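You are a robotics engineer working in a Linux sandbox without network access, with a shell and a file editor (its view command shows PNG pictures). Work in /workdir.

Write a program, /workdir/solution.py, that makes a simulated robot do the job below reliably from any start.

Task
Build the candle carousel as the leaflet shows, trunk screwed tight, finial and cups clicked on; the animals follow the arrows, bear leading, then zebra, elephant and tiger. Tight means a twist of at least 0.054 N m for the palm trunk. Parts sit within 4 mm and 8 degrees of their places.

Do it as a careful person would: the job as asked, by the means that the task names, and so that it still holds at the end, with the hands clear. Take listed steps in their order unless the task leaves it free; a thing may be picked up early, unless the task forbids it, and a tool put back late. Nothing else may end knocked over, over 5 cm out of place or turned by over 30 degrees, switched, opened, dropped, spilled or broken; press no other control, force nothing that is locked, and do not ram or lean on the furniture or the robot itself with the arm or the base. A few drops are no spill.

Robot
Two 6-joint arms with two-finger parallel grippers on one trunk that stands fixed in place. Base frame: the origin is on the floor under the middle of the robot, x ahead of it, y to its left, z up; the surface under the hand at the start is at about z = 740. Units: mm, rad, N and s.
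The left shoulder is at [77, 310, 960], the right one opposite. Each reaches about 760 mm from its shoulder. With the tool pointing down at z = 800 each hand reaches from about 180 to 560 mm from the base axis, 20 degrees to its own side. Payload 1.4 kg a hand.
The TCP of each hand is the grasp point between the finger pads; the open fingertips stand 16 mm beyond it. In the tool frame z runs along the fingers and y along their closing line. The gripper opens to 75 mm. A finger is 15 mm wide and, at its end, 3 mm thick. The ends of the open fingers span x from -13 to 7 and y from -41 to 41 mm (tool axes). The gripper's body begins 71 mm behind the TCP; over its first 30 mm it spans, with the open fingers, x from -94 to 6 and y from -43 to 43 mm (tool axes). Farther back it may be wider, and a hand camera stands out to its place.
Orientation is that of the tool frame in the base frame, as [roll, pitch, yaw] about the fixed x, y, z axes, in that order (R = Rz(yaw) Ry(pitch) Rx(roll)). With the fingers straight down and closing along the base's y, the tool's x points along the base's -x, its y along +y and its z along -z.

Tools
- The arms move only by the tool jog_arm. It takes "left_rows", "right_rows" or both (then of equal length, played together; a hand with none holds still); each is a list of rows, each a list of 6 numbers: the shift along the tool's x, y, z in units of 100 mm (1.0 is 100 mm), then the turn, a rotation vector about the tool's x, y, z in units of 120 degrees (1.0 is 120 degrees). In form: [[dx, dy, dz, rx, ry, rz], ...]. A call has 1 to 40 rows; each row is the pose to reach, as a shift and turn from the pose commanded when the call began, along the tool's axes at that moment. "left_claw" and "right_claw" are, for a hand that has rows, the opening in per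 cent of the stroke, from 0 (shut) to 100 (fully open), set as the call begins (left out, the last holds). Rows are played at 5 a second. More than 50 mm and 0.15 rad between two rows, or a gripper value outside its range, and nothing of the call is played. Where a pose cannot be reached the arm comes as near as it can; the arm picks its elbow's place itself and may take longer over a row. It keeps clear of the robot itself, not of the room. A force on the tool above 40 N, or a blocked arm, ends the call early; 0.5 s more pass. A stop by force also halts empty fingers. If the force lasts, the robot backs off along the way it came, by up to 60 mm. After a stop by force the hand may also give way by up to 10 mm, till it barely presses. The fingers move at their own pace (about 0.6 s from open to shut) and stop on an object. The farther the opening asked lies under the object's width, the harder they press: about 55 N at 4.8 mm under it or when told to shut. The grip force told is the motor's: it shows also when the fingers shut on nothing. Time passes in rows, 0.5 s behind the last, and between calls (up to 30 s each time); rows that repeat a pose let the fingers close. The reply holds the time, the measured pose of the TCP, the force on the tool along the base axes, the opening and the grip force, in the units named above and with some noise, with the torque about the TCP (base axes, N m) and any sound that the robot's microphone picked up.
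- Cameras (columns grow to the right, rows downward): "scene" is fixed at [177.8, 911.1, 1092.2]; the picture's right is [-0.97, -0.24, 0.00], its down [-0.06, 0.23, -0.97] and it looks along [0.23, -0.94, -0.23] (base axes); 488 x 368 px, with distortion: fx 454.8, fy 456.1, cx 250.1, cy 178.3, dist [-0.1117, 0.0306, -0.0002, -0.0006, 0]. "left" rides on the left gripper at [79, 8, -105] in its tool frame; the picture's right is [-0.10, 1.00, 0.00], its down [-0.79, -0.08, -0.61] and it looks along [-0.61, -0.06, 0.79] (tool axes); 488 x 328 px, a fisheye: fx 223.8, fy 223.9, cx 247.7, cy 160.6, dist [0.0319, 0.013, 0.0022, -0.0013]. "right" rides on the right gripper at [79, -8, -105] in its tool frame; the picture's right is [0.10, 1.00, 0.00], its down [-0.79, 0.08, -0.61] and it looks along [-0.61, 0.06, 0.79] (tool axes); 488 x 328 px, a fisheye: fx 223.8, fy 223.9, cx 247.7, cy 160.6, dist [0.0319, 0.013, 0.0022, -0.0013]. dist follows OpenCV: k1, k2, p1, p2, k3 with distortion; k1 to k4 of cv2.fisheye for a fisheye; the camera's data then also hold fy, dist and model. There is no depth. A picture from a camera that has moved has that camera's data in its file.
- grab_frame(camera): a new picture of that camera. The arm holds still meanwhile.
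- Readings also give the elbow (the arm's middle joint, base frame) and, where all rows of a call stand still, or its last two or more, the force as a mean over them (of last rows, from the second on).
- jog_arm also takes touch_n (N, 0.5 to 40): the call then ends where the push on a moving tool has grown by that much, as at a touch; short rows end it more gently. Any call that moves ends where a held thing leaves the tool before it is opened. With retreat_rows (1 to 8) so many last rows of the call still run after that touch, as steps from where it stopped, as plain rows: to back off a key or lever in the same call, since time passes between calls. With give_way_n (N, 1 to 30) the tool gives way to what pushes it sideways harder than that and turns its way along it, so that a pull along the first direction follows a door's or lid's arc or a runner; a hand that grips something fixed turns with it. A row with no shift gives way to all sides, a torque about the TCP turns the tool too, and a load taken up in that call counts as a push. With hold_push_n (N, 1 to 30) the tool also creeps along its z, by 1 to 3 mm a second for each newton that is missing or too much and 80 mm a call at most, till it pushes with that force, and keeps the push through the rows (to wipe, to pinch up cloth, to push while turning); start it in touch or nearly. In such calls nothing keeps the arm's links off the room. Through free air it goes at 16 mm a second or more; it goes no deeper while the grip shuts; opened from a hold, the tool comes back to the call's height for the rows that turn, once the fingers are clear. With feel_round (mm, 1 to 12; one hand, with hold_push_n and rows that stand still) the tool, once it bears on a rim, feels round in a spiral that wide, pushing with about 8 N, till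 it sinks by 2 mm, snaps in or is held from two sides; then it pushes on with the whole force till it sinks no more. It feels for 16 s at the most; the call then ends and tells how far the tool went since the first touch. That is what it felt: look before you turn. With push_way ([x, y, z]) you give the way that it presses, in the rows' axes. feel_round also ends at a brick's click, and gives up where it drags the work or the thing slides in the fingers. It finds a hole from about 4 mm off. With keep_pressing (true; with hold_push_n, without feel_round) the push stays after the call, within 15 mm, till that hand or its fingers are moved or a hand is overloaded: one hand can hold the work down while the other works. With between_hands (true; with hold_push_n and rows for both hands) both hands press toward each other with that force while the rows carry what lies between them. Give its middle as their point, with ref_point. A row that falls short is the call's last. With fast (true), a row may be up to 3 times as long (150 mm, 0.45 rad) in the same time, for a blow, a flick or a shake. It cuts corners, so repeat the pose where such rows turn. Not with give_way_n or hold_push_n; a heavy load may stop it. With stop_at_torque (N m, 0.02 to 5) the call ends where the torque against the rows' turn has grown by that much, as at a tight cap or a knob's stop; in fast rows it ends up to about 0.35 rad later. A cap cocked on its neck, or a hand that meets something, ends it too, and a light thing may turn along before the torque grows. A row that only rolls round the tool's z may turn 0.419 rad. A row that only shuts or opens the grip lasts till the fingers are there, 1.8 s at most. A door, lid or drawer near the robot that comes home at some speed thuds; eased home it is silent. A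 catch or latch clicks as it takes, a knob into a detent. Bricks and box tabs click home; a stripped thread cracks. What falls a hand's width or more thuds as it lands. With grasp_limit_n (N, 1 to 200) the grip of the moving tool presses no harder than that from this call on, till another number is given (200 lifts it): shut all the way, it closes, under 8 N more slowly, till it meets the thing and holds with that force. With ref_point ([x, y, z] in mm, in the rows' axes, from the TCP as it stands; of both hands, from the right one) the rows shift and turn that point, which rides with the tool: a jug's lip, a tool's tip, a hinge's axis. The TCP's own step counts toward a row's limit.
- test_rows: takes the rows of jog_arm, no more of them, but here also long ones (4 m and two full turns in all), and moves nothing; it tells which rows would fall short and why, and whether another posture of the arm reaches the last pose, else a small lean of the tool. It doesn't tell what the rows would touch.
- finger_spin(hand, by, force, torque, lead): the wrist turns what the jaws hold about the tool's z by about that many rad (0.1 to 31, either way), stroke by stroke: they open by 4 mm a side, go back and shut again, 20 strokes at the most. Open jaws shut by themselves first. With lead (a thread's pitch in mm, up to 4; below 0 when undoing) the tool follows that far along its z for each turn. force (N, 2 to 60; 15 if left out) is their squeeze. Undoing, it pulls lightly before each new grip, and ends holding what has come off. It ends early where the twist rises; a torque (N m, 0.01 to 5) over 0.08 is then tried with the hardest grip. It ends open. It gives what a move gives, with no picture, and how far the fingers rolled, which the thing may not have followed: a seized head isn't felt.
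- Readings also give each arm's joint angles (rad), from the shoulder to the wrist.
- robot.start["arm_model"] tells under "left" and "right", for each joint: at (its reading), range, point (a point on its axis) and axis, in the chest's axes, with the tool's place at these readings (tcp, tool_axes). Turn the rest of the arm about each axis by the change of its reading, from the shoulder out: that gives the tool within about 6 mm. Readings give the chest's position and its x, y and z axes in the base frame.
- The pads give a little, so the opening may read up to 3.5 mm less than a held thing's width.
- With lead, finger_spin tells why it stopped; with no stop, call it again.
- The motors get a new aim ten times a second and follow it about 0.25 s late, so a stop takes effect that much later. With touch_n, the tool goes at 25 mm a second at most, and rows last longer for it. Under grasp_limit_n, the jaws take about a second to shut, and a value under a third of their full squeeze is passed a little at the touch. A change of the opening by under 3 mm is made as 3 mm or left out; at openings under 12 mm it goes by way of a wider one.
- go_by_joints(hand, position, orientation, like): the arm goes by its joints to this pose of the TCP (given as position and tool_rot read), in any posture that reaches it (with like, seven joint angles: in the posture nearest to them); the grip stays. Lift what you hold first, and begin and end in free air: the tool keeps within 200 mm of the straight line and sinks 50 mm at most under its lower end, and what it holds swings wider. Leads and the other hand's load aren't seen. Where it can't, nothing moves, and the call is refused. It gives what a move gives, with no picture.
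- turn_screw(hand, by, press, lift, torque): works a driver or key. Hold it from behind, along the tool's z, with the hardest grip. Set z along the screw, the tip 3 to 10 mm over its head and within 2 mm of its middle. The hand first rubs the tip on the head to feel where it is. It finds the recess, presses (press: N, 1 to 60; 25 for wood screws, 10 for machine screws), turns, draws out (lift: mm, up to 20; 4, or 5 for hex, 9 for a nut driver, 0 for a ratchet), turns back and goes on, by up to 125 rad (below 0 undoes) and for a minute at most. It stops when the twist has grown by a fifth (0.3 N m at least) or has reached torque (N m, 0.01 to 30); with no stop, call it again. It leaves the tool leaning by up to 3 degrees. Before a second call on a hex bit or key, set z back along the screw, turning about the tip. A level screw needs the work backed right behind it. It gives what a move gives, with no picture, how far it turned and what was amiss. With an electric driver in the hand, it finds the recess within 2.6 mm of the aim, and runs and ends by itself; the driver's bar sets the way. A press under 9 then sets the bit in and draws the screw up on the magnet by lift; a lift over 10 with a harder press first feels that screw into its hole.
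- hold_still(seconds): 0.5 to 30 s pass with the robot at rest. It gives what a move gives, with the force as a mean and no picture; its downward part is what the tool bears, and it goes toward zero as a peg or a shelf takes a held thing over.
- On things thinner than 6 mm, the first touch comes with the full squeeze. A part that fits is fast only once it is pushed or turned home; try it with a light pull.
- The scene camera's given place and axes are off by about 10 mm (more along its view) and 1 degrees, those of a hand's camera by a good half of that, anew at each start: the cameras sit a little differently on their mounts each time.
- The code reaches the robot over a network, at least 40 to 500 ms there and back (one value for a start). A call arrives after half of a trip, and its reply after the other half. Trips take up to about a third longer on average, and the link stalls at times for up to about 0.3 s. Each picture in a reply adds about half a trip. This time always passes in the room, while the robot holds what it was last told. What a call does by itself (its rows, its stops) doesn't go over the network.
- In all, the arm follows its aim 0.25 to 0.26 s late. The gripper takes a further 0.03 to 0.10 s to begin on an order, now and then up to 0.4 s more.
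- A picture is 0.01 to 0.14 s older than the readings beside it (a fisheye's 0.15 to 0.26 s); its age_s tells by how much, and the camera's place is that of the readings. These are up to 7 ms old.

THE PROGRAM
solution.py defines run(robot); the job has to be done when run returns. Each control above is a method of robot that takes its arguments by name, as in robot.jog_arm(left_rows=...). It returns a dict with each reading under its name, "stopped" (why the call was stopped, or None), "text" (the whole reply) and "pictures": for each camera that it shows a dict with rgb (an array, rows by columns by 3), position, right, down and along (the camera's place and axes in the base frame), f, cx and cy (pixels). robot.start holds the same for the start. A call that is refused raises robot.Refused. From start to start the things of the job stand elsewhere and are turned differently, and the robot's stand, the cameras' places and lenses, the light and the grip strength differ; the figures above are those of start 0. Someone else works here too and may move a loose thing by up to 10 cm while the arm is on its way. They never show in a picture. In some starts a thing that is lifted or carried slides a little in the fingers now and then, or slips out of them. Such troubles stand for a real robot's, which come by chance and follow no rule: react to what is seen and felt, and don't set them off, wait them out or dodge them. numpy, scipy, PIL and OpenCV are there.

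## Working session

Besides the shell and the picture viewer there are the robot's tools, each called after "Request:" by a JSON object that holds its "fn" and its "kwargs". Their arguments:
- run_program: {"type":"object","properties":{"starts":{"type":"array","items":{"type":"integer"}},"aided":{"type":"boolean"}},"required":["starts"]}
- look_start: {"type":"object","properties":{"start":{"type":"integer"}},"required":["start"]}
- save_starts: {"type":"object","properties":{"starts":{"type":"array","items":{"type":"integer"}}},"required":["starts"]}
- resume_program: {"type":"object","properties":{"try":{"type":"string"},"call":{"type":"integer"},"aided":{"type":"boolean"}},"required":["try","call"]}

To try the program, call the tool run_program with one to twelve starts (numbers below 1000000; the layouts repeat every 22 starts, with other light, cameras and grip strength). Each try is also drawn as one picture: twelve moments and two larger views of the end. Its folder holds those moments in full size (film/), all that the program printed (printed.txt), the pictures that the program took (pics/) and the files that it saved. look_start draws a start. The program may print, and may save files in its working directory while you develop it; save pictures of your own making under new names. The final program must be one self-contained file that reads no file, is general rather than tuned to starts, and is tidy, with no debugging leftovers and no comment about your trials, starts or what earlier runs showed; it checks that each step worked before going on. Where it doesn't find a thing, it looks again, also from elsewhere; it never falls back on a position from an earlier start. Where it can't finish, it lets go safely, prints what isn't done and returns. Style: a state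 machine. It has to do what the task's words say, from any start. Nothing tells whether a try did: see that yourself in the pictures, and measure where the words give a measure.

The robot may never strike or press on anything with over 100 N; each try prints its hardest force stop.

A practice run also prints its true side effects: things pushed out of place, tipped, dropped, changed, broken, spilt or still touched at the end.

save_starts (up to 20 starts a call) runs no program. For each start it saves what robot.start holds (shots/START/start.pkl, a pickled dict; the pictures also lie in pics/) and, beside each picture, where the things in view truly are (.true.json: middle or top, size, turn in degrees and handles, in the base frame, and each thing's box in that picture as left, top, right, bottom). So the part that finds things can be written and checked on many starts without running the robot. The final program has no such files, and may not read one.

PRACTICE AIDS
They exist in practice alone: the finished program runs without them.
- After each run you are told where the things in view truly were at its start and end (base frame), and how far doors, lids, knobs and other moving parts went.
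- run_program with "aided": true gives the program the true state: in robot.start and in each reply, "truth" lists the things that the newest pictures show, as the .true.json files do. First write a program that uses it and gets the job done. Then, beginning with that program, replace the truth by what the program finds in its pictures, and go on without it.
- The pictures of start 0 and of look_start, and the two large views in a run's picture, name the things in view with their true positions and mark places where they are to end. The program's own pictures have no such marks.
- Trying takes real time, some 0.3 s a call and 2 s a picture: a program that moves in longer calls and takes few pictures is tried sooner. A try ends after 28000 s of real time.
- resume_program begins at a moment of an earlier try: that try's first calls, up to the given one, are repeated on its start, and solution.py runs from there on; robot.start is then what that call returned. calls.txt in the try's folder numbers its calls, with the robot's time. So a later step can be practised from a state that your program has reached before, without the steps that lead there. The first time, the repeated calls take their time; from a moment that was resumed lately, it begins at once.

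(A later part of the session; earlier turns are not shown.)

```bash
cd /workdir && ls && wc -l src/* && cat mk.sh
```

```text
__pycache__
an1.py
an2.py
an3.py
ba.py
base_x.py
cal0.py
f1.py
f2.py
f3.py
fitm.py
geo.py
k1.pkl
k1.py
k2.py
kin.py
lib.py
m1.py
m2.py
m3.py
m4.py
m5.py
m6.py
m7.py
m8.py
m9.py
mk.sh
pics
plot.py
prof.py
runs
shots
solution.py
src
start0
tab.py
up.py
v
viz.py
  133 src/a_kin.py
  127 src/b_cam.py
  137 src/c_cal.py
  180 src/d_parts.py
  151 src/e_fit.py
  124 src/f_arm.py
  130 src/x_arm.py
   79 src/x_col.py
   13 src/x_e10.py
   17 src/x_e11.py
   15 src/x_e12.py
   11 src/x_e13.py
   11 src/x_e14.py
   15 src/x_e15.py
   13 src/x_e16.py
   14 src/x_e17.py
   15 src/x_e18.py
   26 src/x_e3.py
   22 src/x_e4.py
    7 src/x_e5.py
   37 src/x_e6.py
    8 src/x_e7.py
   10 src/x_e8.py
   12 src/x_e9.py
 1307 total
#!/bin/bash
cd /workdir; cat src/[a-w]_*.py src/x_arm.py src/$1.py > solution.py; python3 -m py_compile solution.py && echo built
```

```bash
cd /workdir && cat src/a_kin.py src/b_cam.py src/c_cal.py
```

```text
import re

import cv2
import numpy as np
from scipy import linalg, ndimage, sparse
from scipy.spatial.transform import Rotation

cv2.setNumThreads(1)

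# ---------------------------------------------------------------- geometry

UP = np.array([0.0, 0.0, 1.0])
DOWN = np.diag([-1.0, 1.0, -1.0])
TABLE = 740.0


def rot_x(a):
    c, s = np.cos(a), np.sin(a)
    return np.array([[1, 0, 0], [0, c, -s], [0, s, c]])


def rot_y(a):
    c, s = np.cos(a), np.sin(a)
    return np.array([[c, 0, s], [0, 1, 0], [-s, 0, c]])


def rot_z(a):
    c, s = np.cos(a), np.sin(a)
    return np.array([[c, -s, 0], [s, c, 0], [0, 0, 1]])


def turn(vector):
    return Rotation.from_rotvec(vector).as_matrix()


def turn_between(a, b):
    """The rotation vector, in base axes, that takes orientation a to b."""
    return Rotation.from_matrix(b @ a.T).as_rotvec()


def wrap(angle, period=2 * np.pi):
    return (angle + period / 2) % period - period / 2


def norm(v):
    return np.linalg.norm(v, axis=-1)


def unit(v):
    return v / np.maximum(norm(v), 1e-9)[..., None]


def heading(angle):
    return np.array([np.cos(angle), np.sin(angle), 0.0])


def bearing(v):
    return np.arctan2(v[1], v[0])


def skew(v):
    o = np.zeros(len(v))
    return np.stack([o, -v[:, 2], v[:, 1], v[:, 2], o, -v[:, 0], -v[:, 1], v[:, 0], o], 1).reshape(-1, 3, 3)


def tool_axes(yaw, pitch, roll=0.0):
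    """Fingers down, swung forward by pitch and facing yaw (rad)."""
    return rot_z(yaw) @ rot_y(-pitch) @ rot_x(roll) @ DOWN


# -------------------------------------------------------------- kinematics

SIDES = ("right", "left")
SHOULDER = {"right": np.array([60.0, -300.0, 960.0]), "left": np.array([60.0, 300.0, 960.0])}
UPPER_ARM, FOREARM, FOREARM_BEND, WRIST_LINK = 264.0, np.hypot(245, 60), np.arctan2(245, 60), 74.0
WRIST_TO_TCP = np.array([44.0, 0.0, 166.3])
JOINT_LOW = np.array([-2.5, -1.535, -1.535, -3.106, -1.535, -2.059])
JOINT_HIGH = np.array([2.5, 2.059, 1.483, -0.035, 1.535, 2.059])


def chain(side, q):
    """Joint origins, joint axes, TCP and tool axes for six joint angles."""
    swing = rot_z(q[0])
    pitch_axis = swing[:, 1]
    link = swing @ rot_y(q[1] + q[2] + q[3])
    shoulder = SHOULDER[side] + 20 * swing[:, 0]
    elbow = shoulder + UPPER_ARM * (swing @ rot_y(q[1]))[:, 2]
    hinge = elbow + FOREARM * (swing @ rot_y(q[1] + q[2] + FOREARM_BEND))[:, 2]
    wrist = hinge - WRIST_LINK * link[:, 2]
    axes = link @ rot_x(q[4]) @ rot_z(q[5]) @ DOWN
    return (np.array([SHOULDER[side], shoulder, elbow, hinge, wrist, wrist]),
            np.array([UP, pitch_axis, pitch_axis, pitch_axis, link[:, 0], -axes[:, 2]]),
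            wrist + axes @ WRIST_TO_TCP, axes)


def forward(side, q):
    return chain(side, q)[2:]


def jacobian(side, q, point=None):
    """Shift of a point that rides with the tool, and its turn, for each joint."""
    origins, joint_axes, tcp, _ = chain(side, q)
    return np.vstack([np.cross(joint_axes, (tcp if point is None else point) - origins).T, joint_axes.T])


def inverse(side, position, axes):
    """Joint angles for poses, with the reach (mm) and joint travel (rad) left over."""
    wrist = position - axes @ WRIST_TO_TCP - SHOULDER[side]
    q0 = np.arctan2(wrist[..., 1], wrist[..., 0])
    c, s = np.cos(q0)[..., None], np.sin(q0)[..., None]
    m = axes @ DOWN
    ahead, across = c * m[..., 0, :] + s * m[..., 1, :], c * m[..., 1, :] - s * m[..., 0, :]
    lean = np.arctan2(ahead[..., 2], m[..., 2, 2])
    x = np.hypot(wrist[..., 0], wrist[..., 1]) - 20 + WRIST_LINK * np.sin(lean)
    z = wrist[..., 2] + WRIST_LINK * np.cos(lean)
    span = np.hypot(x, z)
    bend = np.arccos(np.clip((span ** 2 - UPPER_ARM ** 2 - FOREARM ** 2) / (2 * UPPER_ARM * FOREARM), -1, 1))
    q1 = np.arctan2(x, z) - np.arctan2(FOREARM * np.sin(bend), UPPER_ARM + FOREARM * np.cos(bend))
    q2 = bend - FOREARM_BEND
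    q = np.stack([q0, q1, q2, lean - q1 - q2, np.arcsin(np.clip(-across[..., 2], -1, 1)),
                  np.arctan2(across[..., 0], across[..., 1])], -1)
    return q, UPPER_ARM + FOREARM - span, np.minimum(q - JOINT_LOW, JOINT_HIGH - q).min(-1)


def holding_torques(side, q):
    """Rough torques (N m) with which the joints bear the arm's weight."""
    origins, joint_axes, tcp, axes = chain(side, q)
    masses = ((1.5, origins[1:3].mean(0), 2), (1.0, origins[2:4].mean(0), 3),
              (0.8, origins[4], 4), (0.7, origins[4] + 70 * axes[:, 2], 6))
    torques = np.zeros(6)
    for mass, centre, joints in masses:
        torques[:joints] += 9.81e-3 * mass * np.cross(joint_axes, centre - origins)[:joints, 2]
    return torques

# ----------------------------------------------------------------- cameras

MOUNT = {"right": (np.array([79.25, -7.8, -104.8]), turn([-0.5336, -0.4841, 1.4153])),
         "left": (np.array([79.25, 7.8, -104.8]), turn([-0.4966, -0.5476, 1.6016]))}
SAG = np.array([0.0, 0.65, 0.3, 6.0, 20.0, 0.0]) * 1e-3   # rad per N m of holding torque
PLAY = 2.0e-3                                            # backlash of the first joint, rad


class Lens:
    """The fisheye model of a hand camera."""

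    def __init__(self, picture):
        self.focal = np.array([picture["f"], picture["fy"]])
        self.centre = np.array([picture["cx"], picture["cy"]])
        self.terms = np.r_[np.asarray(picture["dist"])[::-1], 1.0]
        self.size = np.array(picture["rgb"].shape[1::-1])
        self.angles = np.linspace(0, 1.5, 1500)
        self.radii = self.angles * np.polyval(self.terms, self.angles ** 2)

    def pixels(self, points):
        r = np.maximum(np.hypot(points[..., 0], points[..., 1]), 1e-9)
        angle = np.minimum(np.arctan2(r, points[..., 2]), 1.5)
        scale = angle * np.polyval(self.terms, angle * angle) / r
        return self.centre + self.focal * points[..., :2] * scale[..., None]

    def rays(self, pixels):
        flat = (pixels - self.centre) / self.focal
        r = np.maximum(norm(flat), 1e-9)
        angle = np.interp(r, self.radii, self.angles)
        return np.concatenate([flat * (np.sin(angle) / r)[..., None], np.cos(angle)[..., None]], -1)


class Calibration:
    """How one arm's joints, camera and shoulder truly sit, against what is read.

    Its values: six joint offsets, the camera's shift and twist on its mount, the TCP's
    error in the middle of the arm's range, and the tilt of the whole arm about that point.
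    """

    SPREAD = np.r_[0.012, 0.008, 0.008, 0.045, 0.04, 0.025, [5.0] * 3, [0.008] * 3, [3.0] * 3, 0.005, 0.007]
    USUAL = np.r_[np.zeros(16), -0.006]

    def __init__(self, side):
        self.side = side
        self.values = self.USUAL.copy()
        self.middle = SHOULDER[side] + [260, 0, 0]
        self.lever = jacobian(side, inverse(side, self.middle, DOWN)[0])[:3]

    def stand(self):
        return self.values[12:15] - self.lever @ self.values[:6]

    def tilt(self):
        return turn(np.r_[self.values[15:], 0.0])

    def true_joints(self, q):
        return q + self.values[:6] - SAG * holding_torques(self.side, q)

    def motor_joints(self, q):
        return q - self.values[:6] + SAG * holding_torques(self.side, q)

    def forward(self, true_joints):
        position, axes = forward(self.side, true_joints)
        return self.middle + self.tilt() @ (position + self.stand() - self.middle), self.tilt() @ axes

    def inverse(self, position, axes):
        return inverse(self.side, (position - self.middle) @ self.tilt() + self.middle - self.stand(), self.tilt().T @ axes)

    def mount(self):
        place, axes = MOUNT[self.side]
        return place + self.values[6:9], turn(self.values[9:12]) @ axes


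class Shot:
    """A hand camera's picture and where the hand was when it was taken."""

    def __init__(self, rgb, lens, calibration, joints, width):
        self.rgb, self.lens, self.calibration, self.joints, self.width = rgb, lens, calibration, joints, width
        self.side = calibration.side
        self.slack = np.zeros(6)
        self.covered = hand_mask(self, 3)
        self.locate()

    def locate(self):
        self.true_joints = self.calibration.true_joints(self.joints) + self.slack
        self.tcp, self.tool = self.calibration.forward(self.true_joints)
        place, axes = self.calibration.mount()
        self.place, self.axes = self.tcp + self.tool @ place, self.tool @ axes

    def pixels(self, points):
        return self.lens.pixels((points - self.place) @ self.axes)

    def rays(self, pixels):
        return self.lens.rays(pixels) @ self.axes.T

    def on_level(self, pixels, z):
        rays = self.rays(pixels)
        return self.place + rays * ((z - self.place[2]) / np.minimum(rays[..., 2], -1e-3))[..., None]


def joints_of_picture(side, picture):
    """The motor angles that go with a picture's camera place."""
    place, axes = MOUNT[side]
    tool = Rotation.from_matrix(np.array([picture["right"], picture["down"], picture["along"]]).T @ axes.T).as_matrix()
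    return inverse(side, np.asarray(picture["position"]) - tool @ place, tool)[0]


# A finger in slices: z along the tool, its back's x, its thickness.  Its front lies at x = FINGER_FRONT.
FINGER = np.array([[15.0, -4, 2.5], [5, -13, 3.8], [-15, -30, 7], [-28, -43, 12.5], [-42, -61, 18], [-55, -88, 23], [-72, -94, 23]])
FINGER_FRONT = 7.0


def hand_mask(shot, margin):
    """The pixels that the picture's own hand, or the rim of the lens, covers."""
    place, axes = shot.calibration.mount()
    blocks = [[(x, y, z) for x in np.linspace(-94, 7, 4) for y in np.linspace(-45, 45, 7) for z in (-67, -100, -140)]]
    for side in (-1, 1):
        for pair in zip(FINGER, FINGER[1:]):
            blocks.append([(x, side * (shot.width / 2 + y), z) for z, back, thick in pair
                           for x, y in ((FINGER_FRONT, 0), (FINGER_FRONT, thick), (back, 0), (back, 3))])
    mask = np.zeros(shot.rgb.shape[:2], np.uint8)
    for block in blocks:
        outline = cv2.convexHull(shot.lens.pixels((np.array(block) - place) @ axes).astype(np.float32))
        cv2.fillConvexPoly(mask, np.round(outline * 16).astype(np.int32), 1, shift=4)
    rows, columns = np.ogrid[:mask.shape[0], :mask.shape[1]]
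    mask |= np.hypot(columns - shot.lens.centre[0], rows - shot.lens.centre[1]) > 1.1 * shot.lens.focal[0]
    return cv2.dilate(mask, cv2.getStructuringElement(cv2.MORPH_ELLIPSE, (2 * margin + 1,) * 2)) > 0

# -------------------------------------------------------- self-calibration

JOINT_SLACK = np.array([0.8, 0.5, 0.5, 0.5, 0.6, 0.5]) * 1e-3


def features(shot):
    """Rays and descriptors of the corners that a picture shows beside the hand."""
    sift = cv2.SIFT_create(contrastThreshold=0.015, enable_precise_upscale=True)
    points, codes = sift.detectAndCompute(cv2.cvtColor(shot.rgb, cv2.COLOR_RGB2GRAY),
                                          (~hand_mask(shot, 6)).astype(np.uint8))
    small = [i for i, point in enumerate(points) if point.size < 10]
    if len(small) < 2:
        return np.tile(UP, (2, 1)), np.zeros((2, 128), np.float32)
    codes = codes[small]
    return shot.lens.rays(np.array([points[i].pt for i in small])), np.sqrt(codes / codes.sum(1, keepdims=True))


def match_features(codes):
    """Pairs of feature numbers that look alike, counted through all pictures."""
    first = np.cumsum([0] + [len(c) for c in codes])
    pairs = []
    for i in range(len(codes)):
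        for j in range(i):
            alike = codes[i] @ codes[j].T
            rows, best = np.arange(len(alike)), alike.argmax(1)
            mutual = alike.argmax(0)[best] == rows
            score = alike[rows, best]
            alike[rows, best] = 0
            good = mutual & (1 - score < 0.55 * (1 - alike.max(1)))
            pairs.append(np.stack([first[i] + rows[good], first[j] + best[good]], 1))
    return np.vstack(pairs)


def link_tracks(shots, shot_of, rays, pairs, tolerance):
    """Joins the pairs whose rays meet into points seen thrice or more."""
    origins = np.array([s.place for s in shots])[shot_of]
    ways = np.einsum("nij,nj->ni", np.array([s.axes for s in shots])[shot_of], rays)
    a, b = pairs.T
    normal, base = np.cross(ways[a], ways[b]), origins[b] - origins[a]
    square = np.maximum((normal ** 2).sum(1), 1e-9)
    along_a = (np.cross(base, ways[b]) * normal).sum(1) / square
    along_b = (np.cross(base, ways[a]) * normal).sum(1) / square
    end_a, end_b = origins[a] + ways[a] * along_a[:, None], origins[b] + ways[b] * along_b[:, None]
    meet = ((np.minimum(along_a, along_b) > 60) & (np.maximum(along_a, along_b) < 1000)
            & (norm(end_a - end_b) < tolerance * (along_a + along_b) / 2) & (end_a[:, 2] > TABLE - 20 - 800 * tolerance))
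    graph = sparse.coo_matrix((np.ones(meet.sum()), (a[meet], b[meet])), shape=(len(rays),) * 2)
    label = sparse.csgraph.connected_components(graph, directed=False)[1]
    key = label * len(shots) + shot_of
    keep = np.bincount(key)[key] == 1
    keep &= np.bincount(label[keep], minlength=label.max() + 1)[label] >= 3
    point_of = np.unique(label[keep], return_inverse=True)[1]
    across = np.eye(3) - ways[keep, :, None] * ways[keep, None]
    matrices = sum_by(point_of, across) + 1e-6 * np.eye(3)
    targets = sum_by(point_of, np.einsum("nij,nj->ni", across, origins[keep]))
    return keep, point_of, np.linalg.solve(matrices, targets[..., None])[..., 0]


def sum_by(index, values, count=None):
    total = np.zeros((count or index.max() + 1,) + values.shape[1:])
    np.add.at(total, index, values)
    return total


def adjust_bundle(shots, calibrations, shot_of, point_of, rays, points, scale):
    """One Gauss-Newton step on the calibrations, the pictures' joints and the points."""
    count, focal = len(shots), shots[0].lens.focal[0]
    to_point = points[point_of] - np.array([s.place for s in shots])[shot_of]
    way = unit(to_point)
    seen = np.einsum("nij,nj->ni", np.array([s.axes for s in shots])[shot_of], rays)
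    error = (way - seen) * focal
    weight = (1 / (1 + (norm(error) / scale) ** 2) / max(0.7 * scale, 0.5))[:, None, None]
    by_point = weight * (np.eye(3) - way[:, :, None] * way[:, None]) * (focal / norm(to_point))[:, None, None]
    by_camera = np.concatenate([-by_point, weight * skew(seen) * focal], 2)
    weighted = error[..., None] * weight
    point_inverse = np.linalg.inv(sum_by(point_of, by_point.mT @ by_point) + 1e-6 * np.eye(3))
    point_slope = sum_by(point_of, by_point.mT @ weighted)[..., 0]
    coupling = np.zeros((count, 6, len(points), 3))
    coupling[shot_of, :, point_of, :] = by_camera.mT @ by_point
    eased = np.einsum("apj,pjk->apk", coupling.reshape(6 * count, -1, 3), point_inverse).reshape(6 * count, -1)
    coupling = coupling.reshape(6 * count, -1)
    normal = linalg.block_diag(*sum_by(shot_of, by_camera.mT @ by_camera, count)) - eased @ coupling.T
    slope = sum_by(shot_of, by_camera.mT @ weighted, count).ravel() - eased @ point_slope.ravel()

    size = len(Calibration.USUAL)
    link = np.zeros((6 * count, 2 * size + 6 * count))
    for i, shot in enumerate(shots):
        calibration = shot.calibration
        tcp, tool = forward(shot.side, shot.true_joints)
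        by_joint = jacobian(shot.side, shot.true_joints, tcp + tool @ calibration.mount()[0])
        by_tilt = np.vstack([np.cross(np.eye(2, 3), shot.place - calibration.middle).T, np.eye(3, 2)])
        by_value = np.hstack([by_joint, np.kron(np.eye(2), shot.tool), np.eye(6, 3), by_tilt])
        by_value[:3, :6] -= calibration.lever
        first = size * SIDES.index(shot.side)
        link[6 * i:6 * i + 6, first:first + size] = by_value
        link[6 * i:6 * i + 6, 2 * size + 6 * i:2 * size + 6 * i + 6] = by_joint
    state = np.concatenate([c.values for c in calibrations] + [s.slack for s in shots])
    usual = np.r_[np.tile(Calibration.USUAL, 2), np.zeros(6 * count)]
    prior = np.r_[np.tile(Calibration.SPREAD, 2), np.tile(JOINT_SLACK, count)] ** -2
    step = -np.linalg.solve(link.T @ normal @ link + np.diag(prior), link.T @ slope + prior * (state - usual))
    state += step
    for calibration, values in zip(calibrations, state[:2 * size].reshape(2, size)):
        calibration.values = values
    for shot, slack in zip(shots, state[2 * size:].reshape(count, 6)):
        shot.slack = slack
        shot.locate()
    pull = point_slope + (coupling.T @ (link @ step)).reshape(-1, 3)
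    return points - np.einsum("pjk,pk->pj", point_inverse, pull), norm(error)


def calibrate(shots, calibrations):
    """Fits both arms' calibrations to the pictures; gives each picture's count of agreeing corners."""
    rays, codes = zip(*(features(s) for s in shots))
    shot_of = np.repeat(np.arange(len(shots)), [len(r) for r in rays])
    rays, pairs = np.vstack(rays), match_features(codes)
    for tolerance, scales in ((0.12, (30, 20, 12, 8, 5, 3, 2)), (0.012, (2, 1.5, 1, 1, 1))):
        keep, point_of, points = link_tracks(shots, shot_of, rays, pairs, tolerance)
        for scale in scales:
            points, error = adjust_bundle(shots, calibrations, shot_of[keep], point_of, rays[keep], points, scale)
    return np.bincount(shot_of[keep][error < 1], minlength=len(shots))


def level(shots, calibrations, feet):
    """Tilts and lifts both arms' frames so that points known to lie on the table do; gives that plane."""
    design = np.c_[np.ones(len(feet)), feet[:, :2] - [450, -100]]
    weights = np.ones(len(feet))
    for _ in range(6):
        weighted = design.T * weights / 0.5 ** 2
        plane = np.linalg.solve(weighted @ design + np.diag(np.array([6.0, 0.01, 0.01]) ** -2), weighted @ (feet[:, 2] - TABLE))
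        weights = 1 / (1 + (feet[:, 2] - TABLE - design @ plane) ** 2)
    tilt, pivot = np.array([-plane[2], plane[1], 0.0]), np.array([450, -100, TABLE + plane[0]])
    for calibration in calibrations:
        calibration.values[12:15] += np.cross(tilt, calibration.middle - pivot) - plane[0] * UP
        calibration.values[15:] += tilt[:2]
    for shot in shots:
        shot.locate()
    return plane
```

```bash
cd /workdir && cat src/d_parts.py src/e_fit.py
```

```text
# ------------------------------------------------------------------ shapes

class Solid:
    """An anticlockwise outline in x and z, spun round z or drawn out to both sides along y."""

    CELL, BORDER = 0.25, 24.0

    def __init__(self, outline, half_width=None, at=(0, 0, 0), plain=False):
        self.outline, self.half_width, self.at = np.array(outline, float), half_width, np.array(at, float)
        whole = self.outline
        if half_width is None and whole[:, 0].min() == 0:
            whole = np.where(whole[:, :1] == 0, whole - [3, 0], whole)
        self.low, self.high = whole.min(0) - self.BORDER, whole.max(0) + self.BORDER
        inside = np.zeros(np.ceil((self.high - self.low) / self.CELL).astype(int)[::-1] + 1, np.uint8)
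        cv2.fillPoly(inside, [np.round((whole - self.low) / self.CELL * 16).astype(np.int32)], 1, shift=4)
        outer, inner = (cv2.distanceTransform(m, cv2.DIST_L2, cv2.DIST_MASK_PRECISE) for m in (1 - inside, inside))
        self.field = (outer - inner + inside) * self.CELL
        self.edges = np.zeros((0, 4, 3)) if plain else self.spun_edges() if half_width is None else self.drawn_edges()
        self.edges[:, 0] += self.at
        reach = np.abs(self.outline[:, 0]).max()
        across = reach if half_width is None else half_width
        self.box = self.at + [[-reach, -across, self.outline[:, 1].min()], [reach, across, self.outline[:, 1].max()]]

    def sides(self):
        """For each side of the outline: its start and run, its normal and that of the side before."""
        start = np.insert(self.outline, 1, 0, axis=1)
        run = np.roll(start, -1, 0) - start
        normal = unit(np.cross(run, [0, 1, 0])) * -1
        return zip(start, run, normal, np.roll(normal, 1, 0))

    def spun_edges(self):
        """Bits of edge as rows of: middle, run, and the normals of the two faces that meet there."""
        count = int(np.clip(self.outline[:, 0].max() * 5, 24, 160))
        step = 2 * np.pi / count
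        bits = []
        for start, run, normal, before in self.sides():
            if start[0] > 0:
                bits.append([start, [0, start[0] * step, 0], normal, before])
            if run[2] != 0 and start[0] + run[0] / 2 > 0:
                bits += [[p, r, rot_z(step / 2) @ normal, rot_z(-step / 2) @ normal] for p, r in cut(start, run)]
        return np.vstack([np.array(bits) @ rot_z(step * k).T for k in range(count)])

    def drawn_edges(self):
        out = np.array([0.0, 1.0, 0.0])
        bits = []
        for start, run, normal, before in self.sides():
            bits += [[p, r, normal, before] for p, r in cut(start - self.half_width * out, 2 * self.half_width * out)]
            for way in (out, -out):
                bits += [[p, r, normal, way] for p, r in cut(start + self.half_width * way, run)]
        return np.array(bits)

    def distance(self, points):
        p = points - self.at
        flat = np.stack([np.hypot(p[:, 0], p[:, 1]) if self.half_width is None else p[:, 0], p[:, 2]], 1)
        near = np.clip(flat, self.low, self.high)
        column, row = ((near - self.low) / self.CELL + 0.5).astype(int).T
        distance = np.maximum(self.field[row, column], np.where(flat == near, -np.inf, self.BORDER).max(1))
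        if self.half_width is None:
            return distance
        beside = np.abs(p[:, 1]) - self.half_width
        return np.where(np.minimum(distance, beside) > 0, np.hypot(distance, beside), np.maximum(distance, beside))


def cut(start, run):
    """A straight line in bits, each as its middle and its run."""
    count = int(np.clip(np.ceil(norm(run) / 1.3), 1, 50))
    return [(start + run * (k + 0.5) / count, run / count) for k in range(count)]


def drawing(corners, z):
    """The edges of a closed figure on a level face."""
    start = np.insert(np.array(corners, float), 2, z, axis=1)
    return np.array([[p, r, UP, UP] for a, b in zip(start, np.roll(start, -1, 0)) for p, r in cut(a, b - a)])


def rod(radius, top, bottom=0.0, **rest):
    return Solid([(0, bottom), (radius, bottom), (radius, top), (0, top)], **rest)


def tube(radius, bore, top):
    return Solid([(bore, 0), (radius, 0), (radius, top), (bore, top)])


def pin(radius, top, bottom, bevel, **rest):
    return Solid([(0, bottom), (radius, bottom), (radius, top - bevel), (radius - bevel, top), (0, top)], **rest)


def block(length, width, height, **rest):
    return Solid([(-length / 2, 0), (length / 2, 0), (length / 2, height), (-length / 2, height)], width / 2, **rest)


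class Shape:
    """Solids and drawn figures that make up a part; its origin is the middle of its underside."""

    def __init__(self, *solids, figures=()):
        self.solids = solids
        self.edges = np.vstack([s.edges for s in solids] + list(figures))
        bend = (self.edges[:, 2] * self.edges[:, 3]).sum(1)
        self.sharp = (bend < 0.8) | (np.arange(len(bend)) >= sum(len(s.edges) for s in solids))
        self.box = np.array([np.min([s.box[0] for s in solids], 0), np.max([s.box[1] for s in solids], 0)])
        self.height = self.box[1, 2]

    def distance(self, points):
        return np.min([s.distance(points) for s in self.solids], 0)


def animal(outline):
    return Shape(block(30, 16, 8), Solid(outline, 6.0))


QUARTERS = np.arange(4) * np.pi / 2
BASE_TOP, STUD_RADIUS, STUD_TOP = 18.0, 78.0, 27.0
DISC_TOP, POCKET_FLOOR, POCKET_RADIUS, HUB_TOP = 11.0, 4.0, 36.0, 33.5
WOOD_TOP = 68.0
RACK_TOP, RACK_FLOOR = 18.0, 8.0
POCKET = np.array([[-8.3, -15.3], [8.3, -15.3], [8.3, 15.3], [-8.3, 15.3]]) + [POCKET_RADIUS, 0]

RACK_CANDLES = np.array([[x, 25.0, RACK_FLOOR] for x in (-102.5, -52.5, -2.5, 47.5)])
RACK_TRUNK = np.array([102.5, -25.0, RACK_FLOOR])
CIRCLE = np.array([heading(a)[:2] for a in np.arange(20) * np.pi / 10])

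SHAPES = {
    "rack": Shape(block(249, 92, RACK_TOP), figures=[drawing(9.3 * CIRCLE + [x, -25], RACK_TOP) for x in RACK_CANDLES[:, 0]]),
    "base": Shape(Solid([(0, 0), (98, 0), (98, 13), (93, BASE_TOP), (0, BASE_TOP)]), pin(3, 60, BASE_TOP, 1),
                  *(pin(3, STUD_TOP, BASE_TOP, 0.8, at=STUD_RADIUS * heading(a + np.pi / 4)) for a in QUARTERS)),
    "collar": Shape(tube(10, 3.25, 16)),
    "turntable": Shape(rod(54, DISC_TOP), pin(10, HUB_TOP, DISC_TOP, 0.6), pin(3, 43, HUB_TOP, 0.8),
                       figures=[drawing(POCKET @ rot_z(a)[:2, :2].T, DISC_TOP) for a in QUARTERS]),
    "bear": animal([(-14.3, 8), (-5.5, 8), (-5, 15), (3, 15.5), (3.5, 8), (12, 8), (11.5, 20), (22, 23), (22.2, 25),
                    (20.5, 28.5), (16.5, 30), (15, 35), (12, 35.3), (10, 32.5), (4, 35.5), (-8, 34.8), (-15.3, 30.5),
                    (-16.5, 18.5)]),
    "zebra": animal([(-14, 8), (-8.8, 8), (-8, 21.2), (5.8, 21.2), (6.6, 8), (11.2, 8), (11.5, 24.2), (14.4, 34),
                     (19.6, 30.5), (22, 33.2), (12.2, 45.5), (4.7, 33), (-11, 33), (-13.8, 31), (-16.2, 26),
                     (-17.2, 19.3), (-14.3, 21.2)]),
    "elephant": animal([(-15, 8), (-7.2, 8), (-6.5, 17.3), (2.2, 17.2), (2.5, 8), (9.6, 8), (10, 23.2), (15.6, 24.2),
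                        (17.4, 11.7), (21, 11.7), (22.2, 22.7), (20.5, 33.5), (15.2, 39.8), (8.4, 40.4), (3.5, 37.5),
                        (-8.2, 37.8), (-15, 33.5), (-17.4, 24.7)]),
    "tiger": animal([(-13.5, 8), (-7.9, 8), (-6.9, 17.2), (6.7, 17.2), (7.7, 8), (13.3, 8), (13.4, 21.5), (19, 22.5),
                     (22, 25.5), (21.3, 29.5), (18, 32), (16.5, 34.5), (11, 29.5), (-12.5, 28.7), (-16, 27.8),
                     (-18.4, 35.6), (-20.7, 34.6), (-18.4, 25.3), (-14.5, 22.8)]),
    "trunk": Shape(rod(8.6, WOOD_TOP), pin(3, 130, WOOD_TOP, 1)),
    "crown": Shape(tube(8, 3.3, 22), rod(36, 9, plain=True)),
    "fan": Shape(tube(11, 3.3, 28), rod(66, 13, plain=True)),
    "finial": Shape(Solid([(3.2, 0), (9, 0), (9, 2.5), (6, 3.5), (6.2, 6), (8.2, 8.5), (9.8, 11.2), (10.3, 14), (9.7, 17),
                           (8, 19.8), (5.5, 22), (2.8, 23.8), (0, 26), (0, 12), (3.2, 12)])),
    "cup": Shape(Solid([(0, 0), (8.7, 0), (8.7, 11), (14, 13), (14, 14), (8.7, 13.5), (8.7, 30), (7.2, 30), (7.2, 14),
                        (0, 14)])),
    "candle": Shape(Solid([(0, 0), (6.5, 0), (6.5, 53), (1.5, 62), (0, 62)])),
}


class Thing:
    """A shape at a place."""

    def __init__(self, name, position, axes=np.eye(3), shape=None):
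        self.name, self.position, self.axes = name, np.array(position, float), axes
        self.shape = shape or SHAPES[name]

    def point(self, local):
        return self.position + np.asarray(local, float) @ self.axes.T

    def middle(self):
        return self.point(self.shape.box.mean(0))

    def yaw(self):
        return bearing(self.axes[:, 0])

    def moved(self, position=None, axes=None):
        return Thing(self.name, self.position if position is None else position,
                     self.axes if axes is None else axes, self.shape)

    def distance(self, points, limit=Solid.BORDER):
        """How far points lie outside it, up to the limit."""
        local = (points - self.position) @ self.axes
        near = ((local > self.shape.box[0] - limit) & (local < self.shape.box[1] + limit)).all(-1)
        distance = np.full(near.shape, limit)
        if near.any():
            distance[near] = np.minimum(self.shape.distance(local[near]), limit)
        return distance

# -------------------------------------------- fitting shapes to the pictures

SIGHT_STEPS = np.cumsum(np.r_[1.0, np.geomspace(0.8, 9, 30)])
TONES = np.array([[0.35, 0.45, 0.2], [1.3, -1.3, 0], [0.0, 1.0, -1.0]], np.float32)   # lightness and two hues
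SAMPLE = 0.5                                                                          # pixels
SPREAD = np.random.default_rng(0).normal(size=(1500, 6))


def sample(image, pixels):
    pixels = pixels.astype(np.float32)
    flat = cv2.remap(image, pixels[..., 0].reshape(len(pixels), -1), pixels[..., 1].reshape(len(pixels), -1),
                     cv2.INTER_LINEAR, borderMode=cv2.BORDER_REPLICATE)
    return flat.reshape(pixels.shape[:-1] + image.shape[2:])


def in_view(shot, points):
    """Which points lie inside the picture and are not behind the hand."""
    pixels = np.round(shot.pixels(points)).astype(int)
    inside = ((pixels > 2) & (pixels < shot.lens.size - 3)).all(-1)
    pixels = np.clip(pixels, 0, shot.lens.size - 1)
    in_hand = (points - shot.tcp) @ shot.tool
    before_fingers = (norm(in_hand) < 70) & ((np.abs(in_hand[..., 1]) < shot.width / 2 + 1.5) | (in_hand[..., 0] > FINGER_FRONT))
    return inside & (~shot.covered[pixels[..., 1], pixels[..., 0]] | before_fingers)


def unhidden(shot, points, things):
    """Which points none of the things hides."""
    seen = np.ones(len(points), bool)
    if len(points):
        sight = points[:, None] + unit(shot.place - points)[:, None] * SIGHT_STEPS[:, None]
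        low, high = sight.min((0, 1)), sight.max((0, 1))
        for thing in things:
            middle = thing.middle()
            if norm(middle - np.clip(middle, low, high)) < norm(np.ptp(thing.shape.box, axis=0)) / 2:
                seen &= thing.distance(sight, 0.1).min(1) > -0.2
    return seen


def visible_edges(shot, thing, others, only=None):
    """The middles and runs of the bits of a thing's edges that a picture shows."""
    edges = thing.shape.edges
    to_camera = (shot.place - thing.position) @ thing.axes - edges[:, 0]
    facing = np.einsum("nki,ni->nk", edges[:, 2:], to_camera) > 0
    edges = edges[(facing[:, 0] != facing[:, 1]) | (facing[:, 0] & thing.shape.sharp)]
    points = thing.point(edges[:, 0])
    keep = in_view(shot, points) & (True if only is None else only(points))
    edges, points = edges[keep] @ thing.axes.T, points[keep]
    keep = unhidden(shot, points + 0.3 * unit(edges[:, 2] + edges[:, 3]), [thing] + others)
    return points[keep], edges[keep, 1]


class Trace:
    """How sharply a picture changes on short lines across the edges that a thing would show there."""

    def __init__(self, shot, points, runs, pivot, reach):
        sight = points.mean(0) - shot.place
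        self.wobble = (0.2 + 0.002 * norm(sight)) ** 2 * np.eye(3) + 0.012 ** 2 * np.outer(sight, sight)
        pixels = shot.pixels(points)
        run = shot.pixels(points + runs / 2) - shot.pixels(points - runs / 2)
        along = unit(run)
        self.across = along[:, ::-1] * [1, -1]
        self.weights = np.minimum(norm(run), 3.0) / 3
        shifts = np.stack([((shot.pixels(points + 0.1 * e) - pixels) * self.across).sum(1) for e in np.eye(3)], 1) * 10
        self.slopes = np.hstack([shifts, np.cross(points - pivot, shifts)])
        self.offsets = np.arange(-reach, reach + SAMPLE / 2, SAMPLE)
        lines = pixels[:, None] + self.across[:, None] * self.offsets[:, None]
        colour = sum(sample(shot.rgb, lines + k * along[:, None]).astype(np.float32) for k in (-1, 0, 1)) / 3
        change = norm(ndimage.gaussian_filter1d(np.log(colour + 25) @ TONES.T, 1.3, axis=1, order=1)) / SAMPLE
        self.strength = change / (change + 0.07)
        self.strength[sample(shot.covered.view(np.uint8), lines) > shot.covered.view(np.uint8)[
            tuple(np.round(pixels[:, ::-1]).astype(int).T)][:, None]] = 0.2

    def scores(self, steps, blur):
        """How well the edges would lie after each of some small moves."""
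        table = ndimage.gaussian_filter1d(self.strength, blur / SAMPLE, axis=1)
        table -= ndimage.gaussian_filter1d(self.strength, (2 * blur + 1.5) / SAMPLE, axis=1)
        index = np.clip((steps @ self.slopes.T - self.offsets[0]) / SAMPLE + 0.5, 0, len(self.offsets) - 1).astype(int)
        return table[np.arange(len(table)), index] @ self.weights

    def nearest(self, step, width):
        """For each line the offset of the edge nearest to where a move puts it, and how clear that edge is."""
        s = self.strength
        rise, fall = s[:, 1:-1] - s[:, :-2], s[:, 1:-1] - s[:, 2:]
        places = self.offsets[1:-1] + SAMPLE / 2 * (rise - fall) / np.maximum(rise + fall, 1e-6)
        off = places - (self.slopes @ step)[:, None]
        merit = ((rise > 0) & (fall >= 0)) * np.clip(s[:, 1:-1] - 0.15, 0, 0.45) / 0.45 * np.exp(-0.5 * (off / width) ** 2)
        rows, best = np.arange(len(s)), merit.argmax(1)
        return np.clip(places[rows, best], self.offsets[0], self.offsets[-1]), merit[rows, best]

    def equations(self, step, width):
        """Normal equations for the move, from the edges nearest to where a move puts them."""
        offsets, merit = self.nearest(step, width)
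        weighted = self.slopes.T * merit * self.weights / 0.6 ** 2
        return weighted @ self.slopes, weighted @ offsets


def refine(traces, step, stiffness, total):
    """Pulls a move onto the edges, each picture being allowed to sit a little off; gives merit, move and stiffness."""
    own = np.zeros((len(traces), 6))
    for width in (1.5, 1.0, 0.8):
        normals, targets = map(np.array, zip(*(t.equations(step + o, width) for t, o in zip(traces, own))))
        give = np.linalg.inv(normals[:, :3, :3] + np.linalg.inv([t.wobble for t in traces]))
        ease = normals[:, :, :3] @ give
        normal = (normals - ease @ normals[:, :3]).sum(0) + stiffness
        step = np.linalg.solve(normal, (targets - np.matvec(ease, targets[:, :3])).sum(0) - stiffness @ total)
        own[:, :3] = np.matvec(give, targets[:, :3] - normals[:, :3] @ step)
    return sum(t.nearest(step + o, 0.8)[1] @ t.weights for t, o in zip(traces, own)), step, normal


def doubt(shift, turn_z=0.0, rise=None, tilt=0.0):
    """A covariance of a pose: shifts in mm, turns in rad."""
    return np.diag([shift, shift, shift if rise is None else rise, tilt, tilt, turn_z]) ** 2 + 1e-10 * np.eye(6)


def fit(thing, shots, prior, others=(), only=None, pivot=None):
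    """The pose near a thing's own that suits the pictures best.

    The result carries its covariance and its match: the share of its edges that the pictures bear out.
    """
    pivot = thing.middle() if pivot is None else pivot
    root, stiffness = np.linalg.cholesky(prior), np.linalg.inv(prior)
    total, posed = np.zeros(6), thing.moved()
    posed.match, posed.evidence, posed.covariance = 0.0, 0.0, prior
    for search in (1.0, 0.25, 0.0):
        centre = pivot + total[:3]
        traces = []
        for shot in shots:
            points, runs = visible_edges(shot, posed, list(others), only)
            if len(points) >= 8:
                scale = shot.lens.focal[0] / norm(points - shot.place).min()
                swing = np.sqrt(prior.diagonal()[:3].max() + prior.diagonal()[3:].max() * norm(points - centre).max() ** 2)
                traces.append(Trace(shot, points, runs, centre, np.ceil(4 + min(2.5 * search * swing * scale, 26))))
        if not traces:
            return posed
        starts = [np.zeros(6)]
        if search:
            steps = search * SPREAD @ root.T
            lines = np.vstack([t.slopes for t in traces])
            apart = lines.T @ lines / len(lines)
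            scores = sum(t.scores(steps, np.clip(search * np.sqrt(np.trace(apart @ prior)) / 5, 0.4, 1.5)) for t in traces)
            for _ in range(5 if search == 1 else 2):
                starts.append(steps[np.argmax(scores)])
                scores[((steps - starts[-1]) @ apart * (steps - starts[-1])).sum(1) < 1.5] = -np.inf
        merit, step, normal = max((refine(traces, start, stiffness, total) for start in starts),
                                  key=lambda r: r[0] * (1 - 0.01 * (total + r[1]) @ stiffness @ (total + r[1])))
        total += step
        posed = thing.moved(pivot + total[:3] + turn(total[3:]) @ (thing.position - pivot), turn(total[3:]) @ thing.axes)
        posed.evidence = sum(t.weights.sum() for t in traces)
        posed.match, posed.covariance = merit / posed.evidence, np.linalg.inv(normal)
    return posed
```

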